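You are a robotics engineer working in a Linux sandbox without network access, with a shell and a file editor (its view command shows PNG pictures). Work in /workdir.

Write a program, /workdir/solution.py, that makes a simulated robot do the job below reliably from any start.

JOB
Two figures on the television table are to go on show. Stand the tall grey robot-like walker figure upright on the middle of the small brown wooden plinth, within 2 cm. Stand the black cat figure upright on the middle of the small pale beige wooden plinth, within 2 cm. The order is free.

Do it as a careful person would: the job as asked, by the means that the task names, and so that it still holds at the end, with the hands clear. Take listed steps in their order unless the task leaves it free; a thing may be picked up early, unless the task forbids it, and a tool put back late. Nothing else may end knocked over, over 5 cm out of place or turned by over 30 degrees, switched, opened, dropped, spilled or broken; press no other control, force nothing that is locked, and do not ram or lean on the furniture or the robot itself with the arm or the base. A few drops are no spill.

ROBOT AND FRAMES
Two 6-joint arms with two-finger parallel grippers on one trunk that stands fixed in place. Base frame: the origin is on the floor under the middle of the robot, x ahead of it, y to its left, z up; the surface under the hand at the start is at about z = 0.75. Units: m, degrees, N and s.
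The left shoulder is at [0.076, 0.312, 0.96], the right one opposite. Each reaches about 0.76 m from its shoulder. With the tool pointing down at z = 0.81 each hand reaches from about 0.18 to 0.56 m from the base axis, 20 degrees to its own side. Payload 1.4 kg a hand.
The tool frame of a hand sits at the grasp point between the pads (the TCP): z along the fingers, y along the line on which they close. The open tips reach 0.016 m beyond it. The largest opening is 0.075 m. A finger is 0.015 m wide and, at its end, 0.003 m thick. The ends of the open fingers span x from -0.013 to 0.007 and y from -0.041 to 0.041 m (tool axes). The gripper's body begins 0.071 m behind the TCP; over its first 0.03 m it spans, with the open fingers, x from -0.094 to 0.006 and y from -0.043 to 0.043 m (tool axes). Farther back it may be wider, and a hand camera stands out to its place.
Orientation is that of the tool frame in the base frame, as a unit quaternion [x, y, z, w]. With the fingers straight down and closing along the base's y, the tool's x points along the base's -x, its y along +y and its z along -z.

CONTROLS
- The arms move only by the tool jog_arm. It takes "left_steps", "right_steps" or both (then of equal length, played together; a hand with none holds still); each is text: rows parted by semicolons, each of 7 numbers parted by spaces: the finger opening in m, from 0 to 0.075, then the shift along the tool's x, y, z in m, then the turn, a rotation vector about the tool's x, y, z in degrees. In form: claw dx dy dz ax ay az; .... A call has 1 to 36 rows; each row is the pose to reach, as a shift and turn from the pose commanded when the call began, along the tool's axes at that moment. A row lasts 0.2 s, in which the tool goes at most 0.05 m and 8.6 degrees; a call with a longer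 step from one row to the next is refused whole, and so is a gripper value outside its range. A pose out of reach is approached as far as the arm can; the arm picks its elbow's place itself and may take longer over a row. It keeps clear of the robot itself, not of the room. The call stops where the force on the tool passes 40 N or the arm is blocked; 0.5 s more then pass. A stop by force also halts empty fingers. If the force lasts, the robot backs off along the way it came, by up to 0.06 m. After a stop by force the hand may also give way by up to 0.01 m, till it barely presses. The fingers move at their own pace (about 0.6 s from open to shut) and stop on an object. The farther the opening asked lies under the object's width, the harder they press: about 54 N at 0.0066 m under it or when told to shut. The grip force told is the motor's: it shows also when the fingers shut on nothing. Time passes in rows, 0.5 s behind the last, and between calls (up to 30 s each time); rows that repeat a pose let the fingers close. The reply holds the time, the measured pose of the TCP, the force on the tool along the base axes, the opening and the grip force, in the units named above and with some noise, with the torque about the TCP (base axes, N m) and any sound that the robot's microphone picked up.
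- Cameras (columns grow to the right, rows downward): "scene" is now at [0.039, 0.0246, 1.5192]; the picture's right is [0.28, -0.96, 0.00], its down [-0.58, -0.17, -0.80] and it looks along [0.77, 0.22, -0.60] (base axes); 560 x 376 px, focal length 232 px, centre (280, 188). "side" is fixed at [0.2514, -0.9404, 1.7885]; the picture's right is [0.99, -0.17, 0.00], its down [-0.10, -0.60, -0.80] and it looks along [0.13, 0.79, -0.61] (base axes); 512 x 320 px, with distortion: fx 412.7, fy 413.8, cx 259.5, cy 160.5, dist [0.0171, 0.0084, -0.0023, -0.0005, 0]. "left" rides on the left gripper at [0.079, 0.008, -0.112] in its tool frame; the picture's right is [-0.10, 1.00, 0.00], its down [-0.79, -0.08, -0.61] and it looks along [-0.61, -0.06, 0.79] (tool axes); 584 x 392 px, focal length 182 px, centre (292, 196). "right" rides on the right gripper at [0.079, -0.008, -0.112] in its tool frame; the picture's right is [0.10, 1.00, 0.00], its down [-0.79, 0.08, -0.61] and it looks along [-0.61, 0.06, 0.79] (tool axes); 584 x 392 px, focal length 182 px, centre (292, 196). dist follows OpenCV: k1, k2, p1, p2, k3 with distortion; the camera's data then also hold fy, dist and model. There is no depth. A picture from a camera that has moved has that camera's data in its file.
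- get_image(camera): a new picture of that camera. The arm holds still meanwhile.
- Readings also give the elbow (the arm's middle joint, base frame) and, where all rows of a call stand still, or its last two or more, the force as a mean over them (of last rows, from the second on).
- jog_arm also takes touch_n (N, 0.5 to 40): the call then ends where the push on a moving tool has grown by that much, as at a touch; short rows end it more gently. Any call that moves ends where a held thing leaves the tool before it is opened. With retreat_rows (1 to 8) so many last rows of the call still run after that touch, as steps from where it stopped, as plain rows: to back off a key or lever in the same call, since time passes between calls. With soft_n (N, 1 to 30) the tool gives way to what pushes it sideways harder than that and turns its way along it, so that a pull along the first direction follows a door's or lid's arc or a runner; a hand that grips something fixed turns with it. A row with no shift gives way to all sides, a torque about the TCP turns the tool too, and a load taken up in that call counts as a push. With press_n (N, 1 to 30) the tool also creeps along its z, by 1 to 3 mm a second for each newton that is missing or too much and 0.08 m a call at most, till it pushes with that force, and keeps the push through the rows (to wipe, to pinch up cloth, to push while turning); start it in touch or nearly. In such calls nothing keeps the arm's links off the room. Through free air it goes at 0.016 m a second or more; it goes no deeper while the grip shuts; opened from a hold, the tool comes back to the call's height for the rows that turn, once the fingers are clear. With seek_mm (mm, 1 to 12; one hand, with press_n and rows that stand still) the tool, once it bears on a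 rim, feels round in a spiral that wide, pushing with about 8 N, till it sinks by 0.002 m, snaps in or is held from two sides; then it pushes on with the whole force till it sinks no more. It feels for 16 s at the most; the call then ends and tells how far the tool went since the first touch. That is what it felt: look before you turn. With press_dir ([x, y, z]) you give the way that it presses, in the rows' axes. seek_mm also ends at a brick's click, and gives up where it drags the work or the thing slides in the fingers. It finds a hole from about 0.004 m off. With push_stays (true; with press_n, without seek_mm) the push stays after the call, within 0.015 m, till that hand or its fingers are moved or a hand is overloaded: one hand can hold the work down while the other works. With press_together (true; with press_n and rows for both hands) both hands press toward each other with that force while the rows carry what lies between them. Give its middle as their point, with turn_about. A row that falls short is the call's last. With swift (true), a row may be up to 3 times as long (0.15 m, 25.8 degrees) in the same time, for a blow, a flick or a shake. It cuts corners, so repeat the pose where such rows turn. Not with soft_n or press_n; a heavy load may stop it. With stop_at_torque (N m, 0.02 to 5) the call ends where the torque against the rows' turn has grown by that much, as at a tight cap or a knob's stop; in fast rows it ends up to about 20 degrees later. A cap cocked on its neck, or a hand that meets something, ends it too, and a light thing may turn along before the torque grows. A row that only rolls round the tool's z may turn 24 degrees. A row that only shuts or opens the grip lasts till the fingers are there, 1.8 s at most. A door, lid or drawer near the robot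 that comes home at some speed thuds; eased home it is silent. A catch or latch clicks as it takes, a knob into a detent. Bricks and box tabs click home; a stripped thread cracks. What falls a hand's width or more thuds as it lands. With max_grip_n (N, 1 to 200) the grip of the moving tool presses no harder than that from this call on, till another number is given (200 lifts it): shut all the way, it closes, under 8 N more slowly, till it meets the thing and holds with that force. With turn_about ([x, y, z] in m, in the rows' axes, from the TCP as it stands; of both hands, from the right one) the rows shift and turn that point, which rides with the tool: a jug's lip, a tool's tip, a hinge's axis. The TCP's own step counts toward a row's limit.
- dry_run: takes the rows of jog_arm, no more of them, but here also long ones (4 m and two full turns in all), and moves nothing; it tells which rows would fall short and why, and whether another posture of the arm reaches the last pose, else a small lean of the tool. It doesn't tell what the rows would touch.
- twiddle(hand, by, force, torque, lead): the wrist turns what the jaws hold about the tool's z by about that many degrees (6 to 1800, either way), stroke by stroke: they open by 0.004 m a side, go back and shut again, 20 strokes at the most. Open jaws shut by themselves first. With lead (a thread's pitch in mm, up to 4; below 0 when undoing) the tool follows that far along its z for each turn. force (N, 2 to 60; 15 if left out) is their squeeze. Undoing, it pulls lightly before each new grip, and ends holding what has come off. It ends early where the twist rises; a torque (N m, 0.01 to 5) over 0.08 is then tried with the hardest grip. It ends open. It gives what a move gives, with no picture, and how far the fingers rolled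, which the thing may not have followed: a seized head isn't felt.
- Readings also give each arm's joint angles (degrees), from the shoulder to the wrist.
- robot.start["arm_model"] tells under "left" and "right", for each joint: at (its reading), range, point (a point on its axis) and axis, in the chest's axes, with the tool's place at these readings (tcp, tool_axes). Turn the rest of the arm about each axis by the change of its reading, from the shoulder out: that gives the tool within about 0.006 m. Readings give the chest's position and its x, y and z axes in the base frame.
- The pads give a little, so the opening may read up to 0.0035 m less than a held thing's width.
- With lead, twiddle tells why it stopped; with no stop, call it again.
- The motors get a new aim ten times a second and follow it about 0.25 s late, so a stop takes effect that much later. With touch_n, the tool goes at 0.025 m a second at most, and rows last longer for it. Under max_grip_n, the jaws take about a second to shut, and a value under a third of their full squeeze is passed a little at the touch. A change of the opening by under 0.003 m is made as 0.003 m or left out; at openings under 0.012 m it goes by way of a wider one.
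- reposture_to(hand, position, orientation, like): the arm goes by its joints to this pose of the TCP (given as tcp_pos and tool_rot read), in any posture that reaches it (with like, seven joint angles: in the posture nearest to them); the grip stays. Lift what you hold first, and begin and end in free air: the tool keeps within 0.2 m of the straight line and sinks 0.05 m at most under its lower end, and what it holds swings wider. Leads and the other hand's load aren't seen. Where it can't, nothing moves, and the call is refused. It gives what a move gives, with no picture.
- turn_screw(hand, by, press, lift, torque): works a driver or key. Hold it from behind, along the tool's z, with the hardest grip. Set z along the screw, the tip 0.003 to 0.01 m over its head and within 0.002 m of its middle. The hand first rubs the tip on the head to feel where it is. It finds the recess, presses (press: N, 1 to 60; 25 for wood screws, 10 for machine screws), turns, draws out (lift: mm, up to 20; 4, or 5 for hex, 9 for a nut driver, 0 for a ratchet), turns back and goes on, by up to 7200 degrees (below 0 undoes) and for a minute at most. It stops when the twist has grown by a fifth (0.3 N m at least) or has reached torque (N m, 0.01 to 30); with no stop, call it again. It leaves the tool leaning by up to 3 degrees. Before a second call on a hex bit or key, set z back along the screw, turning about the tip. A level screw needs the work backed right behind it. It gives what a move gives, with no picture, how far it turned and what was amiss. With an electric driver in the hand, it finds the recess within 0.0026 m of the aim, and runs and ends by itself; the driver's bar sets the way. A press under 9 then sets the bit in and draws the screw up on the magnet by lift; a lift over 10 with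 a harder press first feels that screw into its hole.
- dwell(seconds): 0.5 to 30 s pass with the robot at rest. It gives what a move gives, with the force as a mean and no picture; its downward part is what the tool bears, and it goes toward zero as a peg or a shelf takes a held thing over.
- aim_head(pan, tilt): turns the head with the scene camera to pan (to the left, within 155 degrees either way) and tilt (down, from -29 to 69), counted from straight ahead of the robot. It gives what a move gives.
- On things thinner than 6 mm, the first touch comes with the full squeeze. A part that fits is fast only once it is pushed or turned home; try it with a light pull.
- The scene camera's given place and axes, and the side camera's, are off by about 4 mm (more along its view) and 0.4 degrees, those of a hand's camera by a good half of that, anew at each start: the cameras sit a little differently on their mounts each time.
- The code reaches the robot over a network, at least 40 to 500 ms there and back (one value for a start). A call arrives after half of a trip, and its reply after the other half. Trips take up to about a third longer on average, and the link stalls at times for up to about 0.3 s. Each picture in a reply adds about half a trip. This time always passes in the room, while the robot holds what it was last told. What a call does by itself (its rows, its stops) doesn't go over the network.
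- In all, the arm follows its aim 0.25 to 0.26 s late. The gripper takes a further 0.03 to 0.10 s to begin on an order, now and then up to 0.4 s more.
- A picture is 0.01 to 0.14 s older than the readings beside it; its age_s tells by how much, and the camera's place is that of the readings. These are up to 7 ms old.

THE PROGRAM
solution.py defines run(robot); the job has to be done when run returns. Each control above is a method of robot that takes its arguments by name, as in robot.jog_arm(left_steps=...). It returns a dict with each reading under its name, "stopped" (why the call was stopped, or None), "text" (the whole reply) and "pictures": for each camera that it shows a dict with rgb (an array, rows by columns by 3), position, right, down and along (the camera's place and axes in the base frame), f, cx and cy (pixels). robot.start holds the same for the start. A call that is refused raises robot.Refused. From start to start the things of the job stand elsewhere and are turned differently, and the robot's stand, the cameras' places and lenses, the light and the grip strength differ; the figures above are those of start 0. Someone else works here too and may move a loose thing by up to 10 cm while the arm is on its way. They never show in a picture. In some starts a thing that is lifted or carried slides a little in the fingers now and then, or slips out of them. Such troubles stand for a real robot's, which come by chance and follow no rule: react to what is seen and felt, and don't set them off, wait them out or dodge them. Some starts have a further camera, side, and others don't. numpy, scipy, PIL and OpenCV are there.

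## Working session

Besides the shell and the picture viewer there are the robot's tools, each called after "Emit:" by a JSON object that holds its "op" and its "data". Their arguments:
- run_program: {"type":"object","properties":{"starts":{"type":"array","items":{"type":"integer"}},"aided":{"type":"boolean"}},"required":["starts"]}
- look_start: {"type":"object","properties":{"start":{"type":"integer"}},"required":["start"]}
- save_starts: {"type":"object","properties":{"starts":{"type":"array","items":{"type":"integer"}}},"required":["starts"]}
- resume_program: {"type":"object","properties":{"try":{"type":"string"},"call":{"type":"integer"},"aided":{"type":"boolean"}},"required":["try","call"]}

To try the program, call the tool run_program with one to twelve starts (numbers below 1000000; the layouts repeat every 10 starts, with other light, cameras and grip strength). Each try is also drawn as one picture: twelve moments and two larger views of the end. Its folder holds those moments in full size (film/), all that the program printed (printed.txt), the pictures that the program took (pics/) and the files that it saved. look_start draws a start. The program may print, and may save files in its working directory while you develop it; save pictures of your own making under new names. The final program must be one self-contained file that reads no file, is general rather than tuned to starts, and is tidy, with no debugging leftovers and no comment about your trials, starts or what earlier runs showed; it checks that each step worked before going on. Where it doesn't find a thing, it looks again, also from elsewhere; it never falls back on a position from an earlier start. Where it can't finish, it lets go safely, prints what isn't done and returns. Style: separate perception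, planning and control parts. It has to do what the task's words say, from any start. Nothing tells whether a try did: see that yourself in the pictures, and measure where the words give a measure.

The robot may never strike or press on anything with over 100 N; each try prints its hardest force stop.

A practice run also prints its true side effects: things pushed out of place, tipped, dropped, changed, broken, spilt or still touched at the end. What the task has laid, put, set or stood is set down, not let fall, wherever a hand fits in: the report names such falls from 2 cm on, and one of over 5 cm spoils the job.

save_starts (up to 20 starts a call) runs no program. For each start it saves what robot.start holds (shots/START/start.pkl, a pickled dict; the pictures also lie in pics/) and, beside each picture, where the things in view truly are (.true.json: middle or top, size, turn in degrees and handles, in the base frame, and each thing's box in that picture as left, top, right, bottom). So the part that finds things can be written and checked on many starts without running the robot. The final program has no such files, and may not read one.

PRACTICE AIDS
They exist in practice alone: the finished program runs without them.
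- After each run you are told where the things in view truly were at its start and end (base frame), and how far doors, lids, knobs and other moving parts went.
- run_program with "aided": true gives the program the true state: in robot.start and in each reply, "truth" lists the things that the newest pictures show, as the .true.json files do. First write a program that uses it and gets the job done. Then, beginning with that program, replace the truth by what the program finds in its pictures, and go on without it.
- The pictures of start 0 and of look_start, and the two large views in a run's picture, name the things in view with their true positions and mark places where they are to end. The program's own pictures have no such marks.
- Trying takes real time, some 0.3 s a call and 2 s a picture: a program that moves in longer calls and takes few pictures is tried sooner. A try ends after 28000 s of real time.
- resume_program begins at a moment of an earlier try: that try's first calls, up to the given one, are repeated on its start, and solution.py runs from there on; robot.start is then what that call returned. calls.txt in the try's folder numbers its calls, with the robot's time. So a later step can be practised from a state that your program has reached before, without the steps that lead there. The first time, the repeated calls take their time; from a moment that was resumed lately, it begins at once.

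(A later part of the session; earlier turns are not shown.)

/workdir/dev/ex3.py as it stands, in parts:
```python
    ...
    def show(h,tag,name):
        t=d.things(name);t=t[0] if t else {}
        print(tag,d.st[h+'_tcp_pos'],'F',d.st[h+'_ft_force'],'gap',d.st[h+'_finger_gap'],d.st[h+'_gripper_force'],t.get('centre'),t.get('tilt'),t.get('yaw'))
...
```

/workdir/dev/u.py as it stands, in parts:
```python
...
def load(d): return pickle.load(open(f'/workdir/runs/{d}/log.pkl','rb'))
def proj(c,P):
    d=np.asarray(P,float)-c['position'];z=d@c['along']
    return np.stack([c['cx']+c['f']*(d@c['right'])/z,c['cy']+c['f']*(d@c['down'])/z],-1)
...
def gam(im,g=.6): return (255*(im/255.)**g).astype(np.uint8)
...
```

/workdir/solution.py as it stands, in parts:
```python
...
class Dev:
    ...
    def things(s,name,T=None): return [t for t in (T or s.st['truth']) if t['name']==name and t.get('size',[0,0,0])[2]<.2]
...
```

View /workdir/v/z.png

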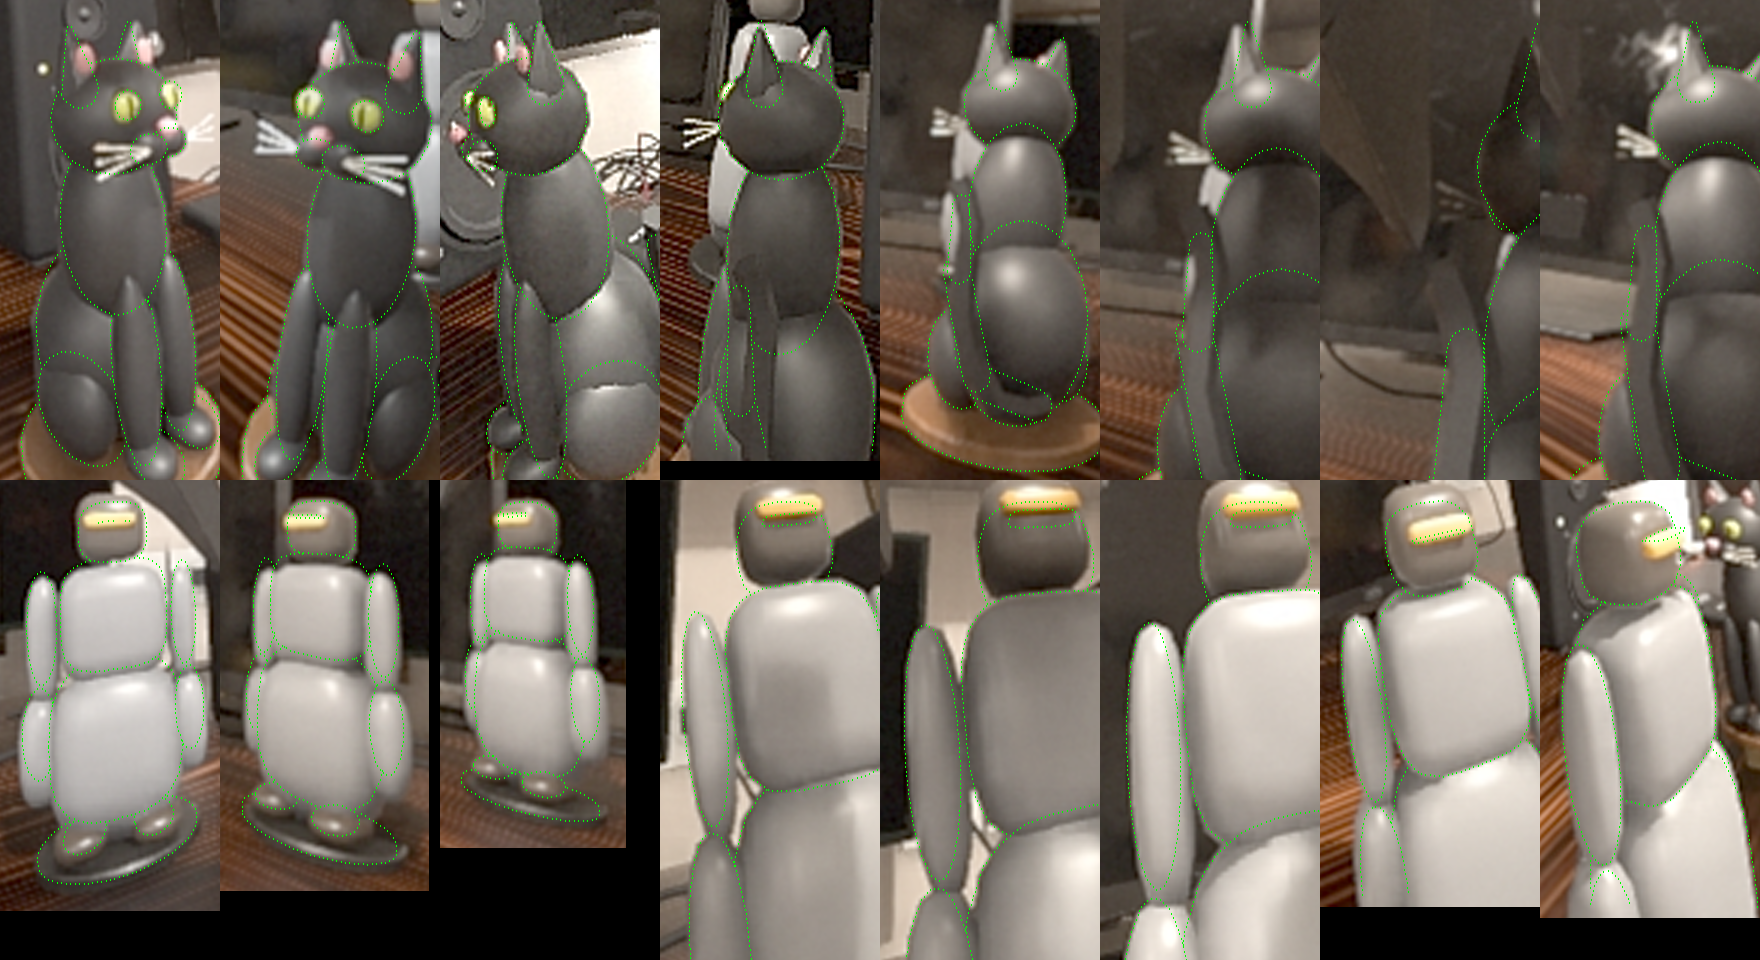

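```bash
cd /workdir; mkdir -p src; cat > src/a_head.py <<'E'
"""Stand the grey walker on the brown plinth and the black cat on the beige plinth.

Perception fits shape models to the pictures of the head and hand cameras. Planning picks
the order, the hand, the grip and a way clear of the other things. Control closes the loop
round the soft joints. The task part takes each figure by its head and checks every step.
Lengths are in metres and angles in degrees; a pose is a 4 x 4 matrix in the base frame.
"""
import itertools
from collections import namedtuple

import cv2
import numpy as np
from scipy.spatial import ConvexHull
from scipy.spatial.transform import Rotation

TABLE_Z = 0.955
PLINTH_HEIGHT = 0.022
UP = np.array([0.0, 0.0, 1.0])
SIDE = {"left": 1, "right": -1}


# ======================================================================================
# Geometry
# ======================================================================================

def turn(axis, degrees):
    c, s = np.cos(np.radians(degrees)), np.sin(np.radians(degrees))
    return np.array({"x": [[1, 0, 0], [0, c, -s], [0, s, c]],
                     "y": [[c, 0, s], [0, 1, 0], [-s, 0, c]],
                     "z": [[c, -s, 0], [s, c, 0], [0, 0, 1]]}[axis])


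def frame(position, rotation=np.eye(3)):
    pose = np.eye(4)
    pose[:3, :3], pose[:3, 3] = rotation, position
    return pose


def place(pose, points):
    return np.asarray(points) @ pose[:3, :3].T + pose[:3, 3]


def shifted(pose, shift):
    return frame(pose[:3, 3] + shift, pose[:3, :3])


def rotation_vector(rotation):
    return Rotation.from_matrix(rotation).as_rotvec(degrees=True)


def heading(vector):
    return np.degrees(np.arctan2(vector[1], vector[0]))


def lean(pose):
    """Angle between a thing's own axis and the vertical."""
    return np.degrees(np.arccos(np.clip(pose[2, 2], -1, 1)))


def apart(a, b):
    """Horizontal distance between two poses."""
    return np.linalg.norm(a[:2, 3] - b[:2, 3])


def levelling(pose):
    """The least rotation that stands a thing upright."""
    return Rotation.align_vectors([UP], [pose[:3, 2]])[0].as_matrix()


def between(a, b, share):
    twist = Rotation.from_rotvec(share * rotation_vector(b[:3, :3] @ a[:3, :3].T), degrees=True)
    return frame(a[:3, 3] + share * (b[:3, 3] - a[:3, 3]), twist.as_matrix() @ a[:3, :3])


def line(a, b, step):
    """Poses from just after a up to b, about one step (or 100 degrees a metre of it) apart."""
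    angle = np.linalg.norm(rotation_vector(b[:3, :3] @ a[:3, :3].T))
    count = int(max(np.linalg.norm(b[:3, 3] - a[:3, 3]), angle / 200) / step) + 1
    return [between(a, b, (k + 1) / count) for k in range(count)]


E
cat > src/b_shapes.py <<'E'
# ======================================================================================
# Shapes of the things: convex parts in millimetres, x to the front, z up from the foot
# ======================================================================================

def ball(count):
    k = np.arange(count) + 0.5
    z, angle = 1 - 2 * k / count, k * np.pi * (3 - np.sqrt(5))
    return np.c_[np.sqrt(1 - z * z) * np.cos(angle), np.sqrt(1 - z * z) * np.sin(angle), z]


def blob(centre, radii, squareness=2):
    points = ball(260)
    return centre + radii * points / np.linalg.norm(points, squareness, axis=1, keepdims=True)


def rod(start, end, start_radius, end_radius):
    return np.vstack([start + start_radius * ball(60), end + end_radius * ball(60)])


def disc(radius, height):
    angles = np.linspace(0, 2 * np.pi, 48, endpoint=False)
    return np.array([[radius * np.cos(a), radius * np.sin(a), z] for a in angles for z in (0, height)])


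def box(length, width, height):
    return np.array(list(itertools.product((-length / 2, length / 2), (-width / 2, width / 2), (0, height))))


def pair(colour, points):
    return [(colour, points), (colour, points * [1, -1, 1])]


Part = namedtuple("Part", "colour points exposed")


class Shape:
    """A thing made of convex parts, the first of which is its foot."""

    def __init__(self, name, parts, symmetry=360, least_score=1.0):
        self.name, self.symmetry, self.least_score = name, symmetry, least_score
        clouds = [points / 1000 for _, points in parts]
        walls = [ConvexHull(cloud).equations for cloud in clouds]
        self.parts = []
        for (colour, _), cloud in zip(parts, clouds):
            buried = [(cloud @ wall[:, :3].T + wall[:, 3]).max(1) < -0.001 for wall in walls]
            self.parts.append(Part(colour, cloud, ~np.any(buried, axis=0)))
        points = np.vstack(clouds)
        self.height = points[:, 2].max()
        self.radius = np.hypot(points[:, 0], points[:, 1]).max()
        self.hull = points[ConvexHull(points).vertices]


class Figure(Shape):
    """A shape with a head to hold it by: `head` in its own frame, `seat` in the tool's."""

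    def __init__(self, name, parts, head, head_width, seat, pitches, least_score):
        super().__init__(name, parts, least_score=least_score)
        self.head, self.seat = np.array(head) / 1000, np.array(seat) / 1000
        self.head_width, self.pitches = np.array(head_width) / 1000, pitches


CAT = Figure("cat", [
    ("wood", disc(37, 5.5)),
    ("black", blob([-6, 0, 37], [26, 25, 35])),
    ("black", blob([5, 0, 79], [20, 20, 32])),
    ("black", blob([11, 0, 119], [22, 25, 21])),
    *pair("black", rod([7, 13, 130], [8, 16.5, 153], 7, 1)),
    *pair("yellow", blob([29, 12, 124], [3.5, 5, 5.5])),
    *pair("black", blob([31, 5.5, 109], [5, 7, 5])),
    *pair("white", rod([33, 12, 109], [30, 35, 110], 1.5, 4)),
    *pair("black", blob([20, 10, 37.5], [8, 8, 31])),
    *pair("black", blob([25, 10.5, 11.5], [10, 7.5, 6.5])),
    *pair("black", blob([1, 20, 22], [20, 9.5, 16])),
    ("black", rod([-27, 2, 13], [-32, 27, 24], 4.5, 4.5)),
    ("black", rod([-29, 27, 25], [-21, 35, 55], 4.5, 4.5)),
    ("black", rod([-21, 35, 55], [-16, 35, 77], 4, 4))],
    head=[11, 0, 119], head_width=[34, 62], seat=[-7, 0, -6], pitches=(25, 18, 10, 32, 3), least_score=1.0)

WALKER = Figure("walker", [
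    ("black", disc(40, 4)),
    *pair("taupe", blob([11, 17, 11], [17, 10, 6])),
    ("grey", blob([0, 0, 55.5], [21, 33.5, 42.5], 3)),
    ("grey", blob([0, 0, 124], [17.5, 27, 30], 4)),
    *pair("grey", blob([0, 37, 120], [8.5, 7, 31])),
    *pair("grey", blob([0, 38, 62], [8, 7.5, 27], 2.5)),
    ("taupe", blob([0, 0, 170.5], [17.3, 17.3, 17.5], 3)),
    ("yellow", blob([19, 0, 175], [4.5, 12, 3.5], 3))],
    head=[0, 0, 170.5], head_width=[26, 48], seat=[-1, 0, -5], pitches=(12, 6, 0, 20, -6), least_score=1.0)

BROWN_PLINTH = Shape("brown plinth", [("brown", box(50, 50, 22))], symmetry=90)
BEIGE_PLINTH = Shape("beige plinth", [("beige", box(50, 50, 22))], symmetry=90)
LOUDSPEAKER = Shape("loudspeaker", [("black", box(160, 140, 204))], symmetry=180)
PLINTH_OF = {WALKER: BROWN_PLINTH, CAT: BEIGE_PLINTH}


E
cat > src/d_perception.py <<'E'
# ======================================================================================
# Perception: evidence in a picture, and the poses of the things that explain it
# ======================================================================================

# Each colour: ranges of the green level, of log(red / green) and of log(green / blue).
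COLOURS = {
    "black": ((14, 100), (-0.15, 0.15), (-0.15, 0.13)),
    "grey": ((85, 300), (-0.12, 0.10), (-0.12, 0.10)),
    "taupe": ((30, 170), (-0.05, 0.22), (-0.03, 0.22)),
    "white": ((90, 300), (-0.15, 0.20), (-0.15, 0.25)),
    "yellow": ((80, 300), (-0.20, 0.35), (0.30, 2.50)),
    "wood": ((42, 170), (0.20, 0.52), (0.18, 0.60)),
    "brown": ((36, 135), (0.32, 0.68), (0.22, 0.62)),
    "beige": ((115, 300), (-0.08, 0.30), (0.14, 0.75)),
}
SMALL_MARKS = ("yellow", "white")
DIRECTIONS = 12
LAYER = {colour: DIRECTIONS + k for k, colour in enumerate(COLOURS)}
GRAIN = DIRECTIONS + len(COLOURS)
BACKGROUND, HIDDEN = 254, 255

Template = namedtuple("Template", "points layers weights shown")
Sighting = namedtuple("Sighting", "pose score shown")


def band(value, low, high, softness):
    return np.clip(np.minimum(value - low, high - value) / softness + 0.5, 0, 1)


def colour_layers(image):
    """How well each pixel matches each colour, once the camera's cast is taken out."""
    logs = np.log(image + 8)
    level, warm, yellow = image[..., 1], logs[..., 0] - logs[..., 1], logs[..., 1] - logs[..., 2]
    neutral = (level > 35) & (level < 215) & (np.abs(warm) < 0.25) & (np.abs(yellow) < 0.2)
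    if neutral.sum() > 500:
        warm = warm - np.percentile(warm[neutral], 20)
        yellow = yellow - np.percentile(yellow[neutral], 20)
    return [band(np.log(level + 1), np.log(levels[0]), np.log(levels[1]), 0.4)
            * band(warm, *warms, 0.12) * band(yellow, *yellows, 0.12)
            for levels, warms, yellows in COLOURS.values()]


def edge_layers(image):
    """Contrast across each direction, and last the contrast across any."""
    scale = 8 * (cv2.GaussianBlur(image, (0, 0), 2.5) + 12)
    dx, dy = cv2.Sobel(image, -1, 1, 0) / scale, cv2.Sobel(image, -1, 0, 1) / scale
    xx, xy, yy = (dx * dx).mean(2), (dx * dy).mean(2), (dy * dy).mean(2)
    strength = np.log1p(np.sqrt(xx + yy) / 0.03)
    cos, sin = (xx - yy) / (xx + yy + 1e-6), 2 * xy / (xx + yy + 1e-6)
    angles = np.linspace(0, 2 * np.pi, DIRECTIONS, endpoint=False)
    return [strength * np.maximum(0, cos * np.cos(a) + sin * np.sin(a)) for a in angles], strength


class View:
    """One picture with its camera. `screens` are convex point sets of the robot that hide things."""

    def __init__(self, picture, screens=()):
        self.eye = np.array(picture["position"], float)
        self.axes = np.array([picture["right"], picture["down"], picture["along"]], float)
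        self.focal, self.centre = picture["f"], np.array([picture["cx"], picture["cy"]]) - 0.5
        self.rows, self.columns = picture["rgb"].shape[:2]
        image = cv2.GaussianBlur(picture["rgb"].astype(np.float32), (0, 0), 0.6)
        edges, grain = edge_layers(image)
        self._layers = {0: np.array(edges + colour_layers(image) + [grain], np.float32)}
        self.screened = np.zeros((2 * self.rows, 2 * self.columns), np.uint8)
        for points in screens:
            if ((points - self.eye) @ self.axes[2]).min() > 0.01:
                self._paint(self.screened, cv2.convexHull(self.pixels(points).astype(np.float32))[:, 0], 1)

    def pixels(self, points):
        local = (points - self.eye) @ self.axes.T
        return self.centre + self.focal * local[..., :2] / np.maximum(local[..., 2:], 0.01)

    def rays(self, pixels):
        """Directions through pixels, scaled to a depth of one."""
        return np.c_[(pixels - self.centre) / self.focal, np.ones(len(pixels))] @ self.axes

    def layers(self, blur):
        if blur not in self._layers:
            self._layers[blur] = np.array([cv2.GaussianBlur(layer, (0, 0), blur) for layer in self._layers[0]])
        return self._layers[blur]

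    @staticmethod
    def _paint(labels, outline, label):
        cv2.fillConvexPoly(labels, np.round((2 * outline + 0.5) * 16).astype(np.int32), label, shift=4)

    def _label_at(self, labels, pixels):
        inside = ((pixels > 2) & (pixels < [self.columns - 3, self.rows - 3])).all(1)
        column, row = np.round(2 * pixels * inside[:, None] + 0.5).astype(int).T
        return np.where(inside, labels[row, column], HIDDEN)

    def template(self, shape, pose, others=None, samples=150):
        """Points of a thing at about this pose, each with the evidence that it should show."""
        drawn = []
        for thing, at in [(shape, pose)] + [item for item in (others or {}).items() if item[0] is not shape]:
            foot_seen_from_above = (self.eye - at[:3, 3]) @ at[:3, 2] > 0
            for k, part in enumerate(thing.parts):
                points = place(at, part.points)
                pixels = self.pixels(points)
                rim = cv2.convexHull(pixels.astype(np.float32), returnPoints=False)[:, 0]
                distance = np.linalg.norm(points.mean(0) - self.eye) + 0.04 * (k == 0 and foot_seen_from_above)
                if thing is shape or ((points - self.eye) @ self.axes[2]).min() > 0.01:
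                    drawn.append((distance, k if thing is shape else HIDDEN, rim, pixels[rim]))
        labels = np.full(self.screened.shape, BACKGROUND, np.uint8)
        for _, label, _, outline in sorted(drawn, key=lambda item: -item[0]):
            self._paint(labels, outline, label)
        labels[self.screened > 0] = HIDDEN

        whole = cv2.convexHull(self.pixels(place(pose, shape.hull)).astype(np.float32))[:, 0]
        low, high = np.maximum(whole.min(0), 0), np.minimum(whole.max(0), [self.columns, self.rows])
        if (high - low < 4).any():
            return None
        spacing = max(1.0, np.sqrt(np.prod(high - low) / (2 * samples)))
        to_own = np.linalg.inv(pose)
        depths = np.array([(place(pose, part.points.mean(0)) - self.eye) @ self.axes[2] for part in shape.parts])
        colours = np.array([LAYER[part.colour] for part in shape.parts])

        def lifted(pixels, depth):
            return place(to_own, self.eye + self.rays(pixels) * np.reshape(depth, (-1, 1)))

        edges, rings, rim_count = [], [], 0
        for _, k, rim, outline in (item for item in drawn if item[1] != HIDDEN):
            part, sides = shape.parts[k], np.roll(outline, -1, 0) - outline
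            lengths = np.linalg.norm(sides, axis=1) + 1e-9
            way = np.arange(0, lengths.sum(), spacing)
            side = np.searchsorted(np.cumsum(lengths), way, "right")
            share = ((way - np.cumsum(lengths)[side]) / lengths[side] + 1)[:, None]
            pixels = outline[side] + share * sides[side]
            start, end = rim[side], np.roll(rim, -1)[side]
            points = part.points[start] + share * (part.points[end] - part.points[start])
            normals = np.c_[sides[side, 1], -sides[side, 0]] / lengths[side, None]
            inner, outer = (self._label_at(labels, pixels + d * normals) for d in (-0.7, 1.2))
            exposed = part.exposed[start] & part.exposed[end]
            rim_count += (exposed & ((inner == k) | (inner == HIDDEN))).sum()
            kept = exposed & (inner == k) & (outer != HIDDEN)
            direction = np.round(np.arctan2(normals[:, 1], normals[:, 0]) / np.pi * DIRECTIONS) % DIRECTIONS
            crease = np.append(colours, -1)[np.minimum(outer, len(colours))] == colours[k]
            edges.append(np.c_[points, direction, np.where(crease, 0.35, 1.0)][kept])
            beyond = pixels + (1.5 + spacing / 2) * normals
            kept &= self._label_at(labels, beyond) == BACKGROUND
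            depth = (place(pose, points[kept]) - self.eye) @ self.axes[2]
            rings.append(np.c_[lifted(beyond[kept], depth), np.tile([colours[k], 1.0], (kept.sum(), 1))])
        edges, rings = np.vstack(edges), np.vstack(rings)

        grid = np.stack(np.meshgrid(*(np.arange(a, b, spacing) for a, b in zip(low, high))), -1).reshape(-1, 2)
        owner = self._label_at(labels, grid)
        grid, owner = grid[owner < BACKGROUND], owner[owner < BACKGROUND]
        if len(edges) < 15 or len(grid) < 15:
            return None
        mark = np.isin(colours[owner], [LAYER[colour] for colour in SMALL_MARKS])
        fill = np.c_[lifted(grid, depths[owner]), colours[owner], np.where(mark, 3.0, 1.0)]
        core = np.all([self._label_at(labels, grid + d) == owner for d in 2 * np.r_[np.eye(2), -np.eye(2)]], axis=0)
        smooth = np.c_[fill[core, :3], np.tile([GRAIN, 1.0], (core.sum(), 1))]

        groups = [(edges, 1.0), (fill, 1.0), (rings, -0.6), (smooth, -0.4)]
        rows = np.vstack([rows * [1, 1, 1, 1, weight / rows[:, 4].sum()] for rows, weight in groups if len(rows)])
        return Template(rows[:, :3], rows[:, 3], rows[:, 4], len(edges) / rim_count)

    def scores(self, template, positions, rotations, blur):
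        """How well the picture bears out the template at each of many poses."""
        turned = np.swapaxes(self.axes @ rotations, -1, -2).astype(np.float32)
        origins = ((positions - self.eye) @ self.axes.T).astype(np.float32)
        local = template.points.astype(np.float32) @ turned + origins[:, None]
        zoom = np.float32(self.focal) / np.maximum(local[..., 2], np.float32(0.01))
        columns = np.clip(local[..., 0] * zoom + np.float32(self.centre[0]), 0, self.columns - 1)
        rows = np.clip(local[..., 1] * zoom + np.float32(self.centre[1]), 0, self.rows - 1)
        rows += (template.layers * self.rows).astype(np.float32)
        values = cv2.remap(self.layers(blur).reshape(-1, self.columns), columns, rows, cv2.INTER_LINEAR)
        return values @ template.weights.astype(np.float32)


def fit(view, shape, guess, doubt, blurs, others=None, pivot=None, spin=20.0, draws=500):
    """The best pose near a guess, by the cross-entropy method, or None if nothing of it shows.

    `doubt` holds the standard deviations of a shift and of a turn about `pivot`, along and about
    the base axes; `spin` is that of a turn of the thing about its own axis.
    """
    pivot = guess[:3, 3] if pivot is None else pivot
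    scale = np.r_[doubt, spin]

    def poses(steps):
        steps = steps * scale
        swing = Rotation.from_rotvec(steps[:, 3:6], degrees=True).as_matrix()
        own = Rotation.from_rotvec(steps[:, 6:] * UP, degrees=True).as_matrix()
        return pivot + swing @ (guess[:3, 3] - pivot) + steps[:, :3], swing @ guess[:3, :3] @ own

    random = np.random.default_rng(0)
    mean, spread, pose = np.zeros(7), np.eye(7), guess
    for blur in blurs:
        template = view.template(shape, pose, others)
        if template is None:
            return None
        for _ in range(5):
            steps = random.multivariate_normal(mean, spread, draws)
            merit = view.scores(template, *poses(steps), blur) - 0.005 * (steps ** 2).sum(1)
            best = steps[np.argsort(-merit)[:draws // 12]]
            mean, spread = best.mean(0), 1.3 * np.cov(best.T) + 0.1 * spread
        spread = 2 * spread + 0.003 * np.eye(7)
        pose = frame(*(item[0] for item in poses(mean[None])))
    return rate(view, shape, pose, others)


def rate(view, shape, pose, others=None):
    """The sighting of a thing at exactly this pose."""
    template = view.template(shape, pose, others)
    if template is None:
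        return None
    return Sighting(pose, float(view.scores(template, pose[None, :3, 3], pose[:3, :3], 0)[0]), template.shown)


def search(view, shape, area, height, others=None, candidates=4):
    """Sightings, best first, of a thing standing at `height` within area = (x0, x1, y0, y1)."""
    step, tile = 0.006, 0.24
    peaks = []
    for x0, y0 in itertools.product(np.arange(area[0], area[1], tile), np.arange(area[2], area[3], tile)):
        xs, ys = np.arange(x0, min(x0 + tile, area[1]), step), np.arange(y0, min(y0 + tile, area[3]), step)
        positions = np.stack(np.meshgrid(xs, ys, [height]), -1).reshape(-1, 3)
        for yaw in np.arange(0, shape.symmetry, 30):
            template = view.bare().template(shape, frame(positions.mean(0), turn("z", yaw)), samples=60)
            if template is not None:
                scores = view.scores(template, positions, turn("z", yaw), 1)
                peaks += [(scores[k], yaw, positions[k]) for k in np.argsort(-scores)[:40]]
    spots, tried = [], []
    for _, yaw, position in sorted(peaks, key=lambda peak: -peak[0]):
        near = [other for other, spot in tried if np.linalg.norm(spot - position) < 0.03]
        if not near and len(spots) < candidates:
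            spots.append(position)
        elif not (np.linalg.norm(spots[0] - position) < 0.02 and len(near) < 3
                  and all(45 < (yaw - other) % 360 < shape.symmetry - 45 for other in near)):
            continue
        tried.append((yaw, position))
    found = [fit(view, shape, frame(position, turn("z", yaw)), [0.01, 0.01, 0, 0, 0, 0], (1, 0), others, draws=200)
             for yaw, position in tried]
    return sorted((seen for seen in found if seen), key=lambda seen: -seen.score)


E
python3 - <<'E'
import re
s=open('/workdir/src/d_perception.py').read()
s=s.replace("view.bare().template(shape, frame(positions.mean(0), turn(\"z\", yaw)), samples=60)","view.template(shape, frame(positions.mean(0), turn(\"z\", yaw)), samples=60, screens=False)")
s=s.replace("others=None, samples=150):","others=None, samples=150, screens=True):").replace("        labels[self.screened > 0] = HIDDEN\n","        if screens:\n            labels[self.screened > 0] = HIDDEN\n")
open('/workdir/src/d_perception.py','w').write(s)
E
cat > dev/S.py <<'E'
import os,glob
os.environ['OMP_NUM_THREADS']=os.environ['OPENBLAS_NUM_THREADS']='1'
exec(compile(''.join(open(f).read() for f in sorted(glob.glob('/workdir/src/*.py'))),'/workdir/solution.py','exec'))
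import pickle,json,time,sys
cv2.setNumThreads(1)
from u import tile,save,gam,load
def tpose(t):
    if 'figure' in t['name']:
        R=turn('z',t['yaw']-90);off=[0,-.0025,0] if 'cat' in t['name'] else [0,0,0]
        return frame(np.array(t['centre'])+R@off-[0,0,t['size'][2]/2],R)
    return frame(np.array(t['centre'])-[0,0,t['size'][2]/2],turn('z',t['yaw']))
def truth(T):
    W={};pl=sorted([t for t in T if t['name']=='plinth'],key=lambda t:t['centre'][1])
    if len(pl)==2: W[BEIGE_PLINTH],W[BROWN_PLINTH]=tpose(pl[0]),tpose(pl[1])
    for t in T:
        if t['name']=='cat figure':W[CAT]=tpose(t)
        if t['name']=='walker figure' and t['size'][2]<.2:W[WALKER]=tpose(t)
    return W
def shot(i):
    d=f'/workdir/shots/{i}';return pickle.load(open(d+'/start.pkl','rb')),truth(json.load(open(d+'/pics/000_scene.true.json'))['things'])
SHOTS=sorted(int(os.path.basename(d)) for d in glob.glob('/workdir/shots/*'))
def overlay(pic,items,K=3,pad=10,view=None,crop=True):
    v=view or View(pic);im=cv2.resize(gam(pic['rgb'],.7),None,fx=K,fy=K,interpolation=cv2.INTER_CUBIC);U=[]
    for sh,po in items:
        t=v.template(sh,po,samples=1000)
        U.append(v.pixels(place(po,sh.hull)))
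        if t is None: continue
        for u in ((v.pixels(place(po,t.points[t.layers<12]))+.5)*K).astype(int): im[u[1],u[0]]=(0,255,0)
    if crop:
        U=np.vstack(U);lo=np.maximum((U.min(0)-pad)*K,0).astype(int);hi=((U.max(0)+pad)*K).astype(int);im=im[lo[1]:hi[1],lo[0]:hi[0]]
    return np.ascontiguousarray(im[::-1,::-1] if pic['down'][2]>0 else im)
E
cat > dev/ev1.py <<'E'
from S import *
from multiprocessing import Pool
def one(i):
    s,W=shot(i);v=View(s['pictures']['scene']);out={};t0=time.time();known={}
    for sh in(CAT,WALKER,BEIGE_PLINTH,BROWN_PLINTH):
        f=search(v,sh,(.3,.8,-.4,.55),TABLE_Z,known)
        good=[x for x in f if apart(x.pose,W[sh])<.03];bad=[x for x in f if apart(x.pose,W[sh])>=.03]
        g=good[0] if good else None
        if g: known[sh]=g.pose
        e=(g.pose[:2,3]-W[sh][:2,3])*1000 if g else [np.nan]*2
        dy=(heading(g.pose[:3,0])-heading(W[sh][:3,0])+sh.symmetry/2)%sh.symmetry-sh.symmetry/2 if g else np.nan
        out[sh.name]=[g.score if g else 0,bad[0].score if bad else 0,*e,dy]
    return out,time.time()-t0
if __name__=='__main__':
    with Pool(2) as p:R=p.map(one,SHOTS[:int(sys.argv[1])])
    np.set_printoptions(precision=2);print('time',np.mean([r[1] for r in R]))
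    com=np.nanmean([[r[0][k][2:4] for k in r[0]] for r in R],1)
    for k in R[0][0]:
        a=np.array([r[0][k] for r in R]);pc=lambda v:np.nanpercentile(v,[0,10,50,90,100])
        print(k,'true',pc(a[:,0]),'false',pc(a[:,1]),'margin',(a[:,0]-a[:,1]).min().round(2),'worst',[SHOTS[j] for j in np.argsort(a[:,0]-a[:,1])[:4]])
        print('   err mean',np.nanmean(a[:,2:4],0),'sd',np.nanstd(a[:,2:4],0),'rel sd',np.nanstd(a[:,2:4]-com,0),'yaw',pc(abs(a[:,4])),[SHOTS[j] for j in np.flatnonzero(abs(a[:,4])>25)])
E
python3 dev/ev1.py 80
```

```text
time 3.0917765319347383
cat true [1.31 1.4  1.67 1.88 2.  ] false [0.57 0.68 0.82 0.92 1.16] margin 0.38 worst [9, 52, 32, 37]
   err mean [ 0.29 -0.36] sd [6.18 4.4 ] rel sd [0.85 0.85] yaw [ 0.1   0.66  3.04  7.48 25.17] [5]
walker true [1.69 1.89 2.06 2.16 2.25] false [0.   0.43 0.76 0.94 1.28] margin 0.64 worst [6, 26, 28, 76]
   err mean [-2.14  0.43] sd [8.21 4.47] rel sd [3.02 0.83] yaw [  0.01   0.35   2.63 174.41 179.7 ] [5, 10, 12, 26, 28, 30, 32, 44, 55, 75, 500060, 500064, 500069]
beige plinth true [2.49 2.78 3.   3.1  3.2 ] false [1.53 1.61 1.71 1.82 1.92] margin 0.81 worst [7, 500067, 5, 51]
   err mean [-0.1   0.35] sd [5.64 4.26] rel sd [1.34 0.76] yaw [0.   0.12 0.58 1.62 2.74] []
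brown plinth true [2.01 2.09 2.29 2.48 2.59] false [1.04 1.14 1.41 2.09 2.31] margin -0.16 worst [54, 43, 0, 55]
   err mean [0.9  1.13] sd [5.52 4.68] rel sd [1.8  1.31] yaw [0.06 0.1  0.45 1.35 2.94] []
```

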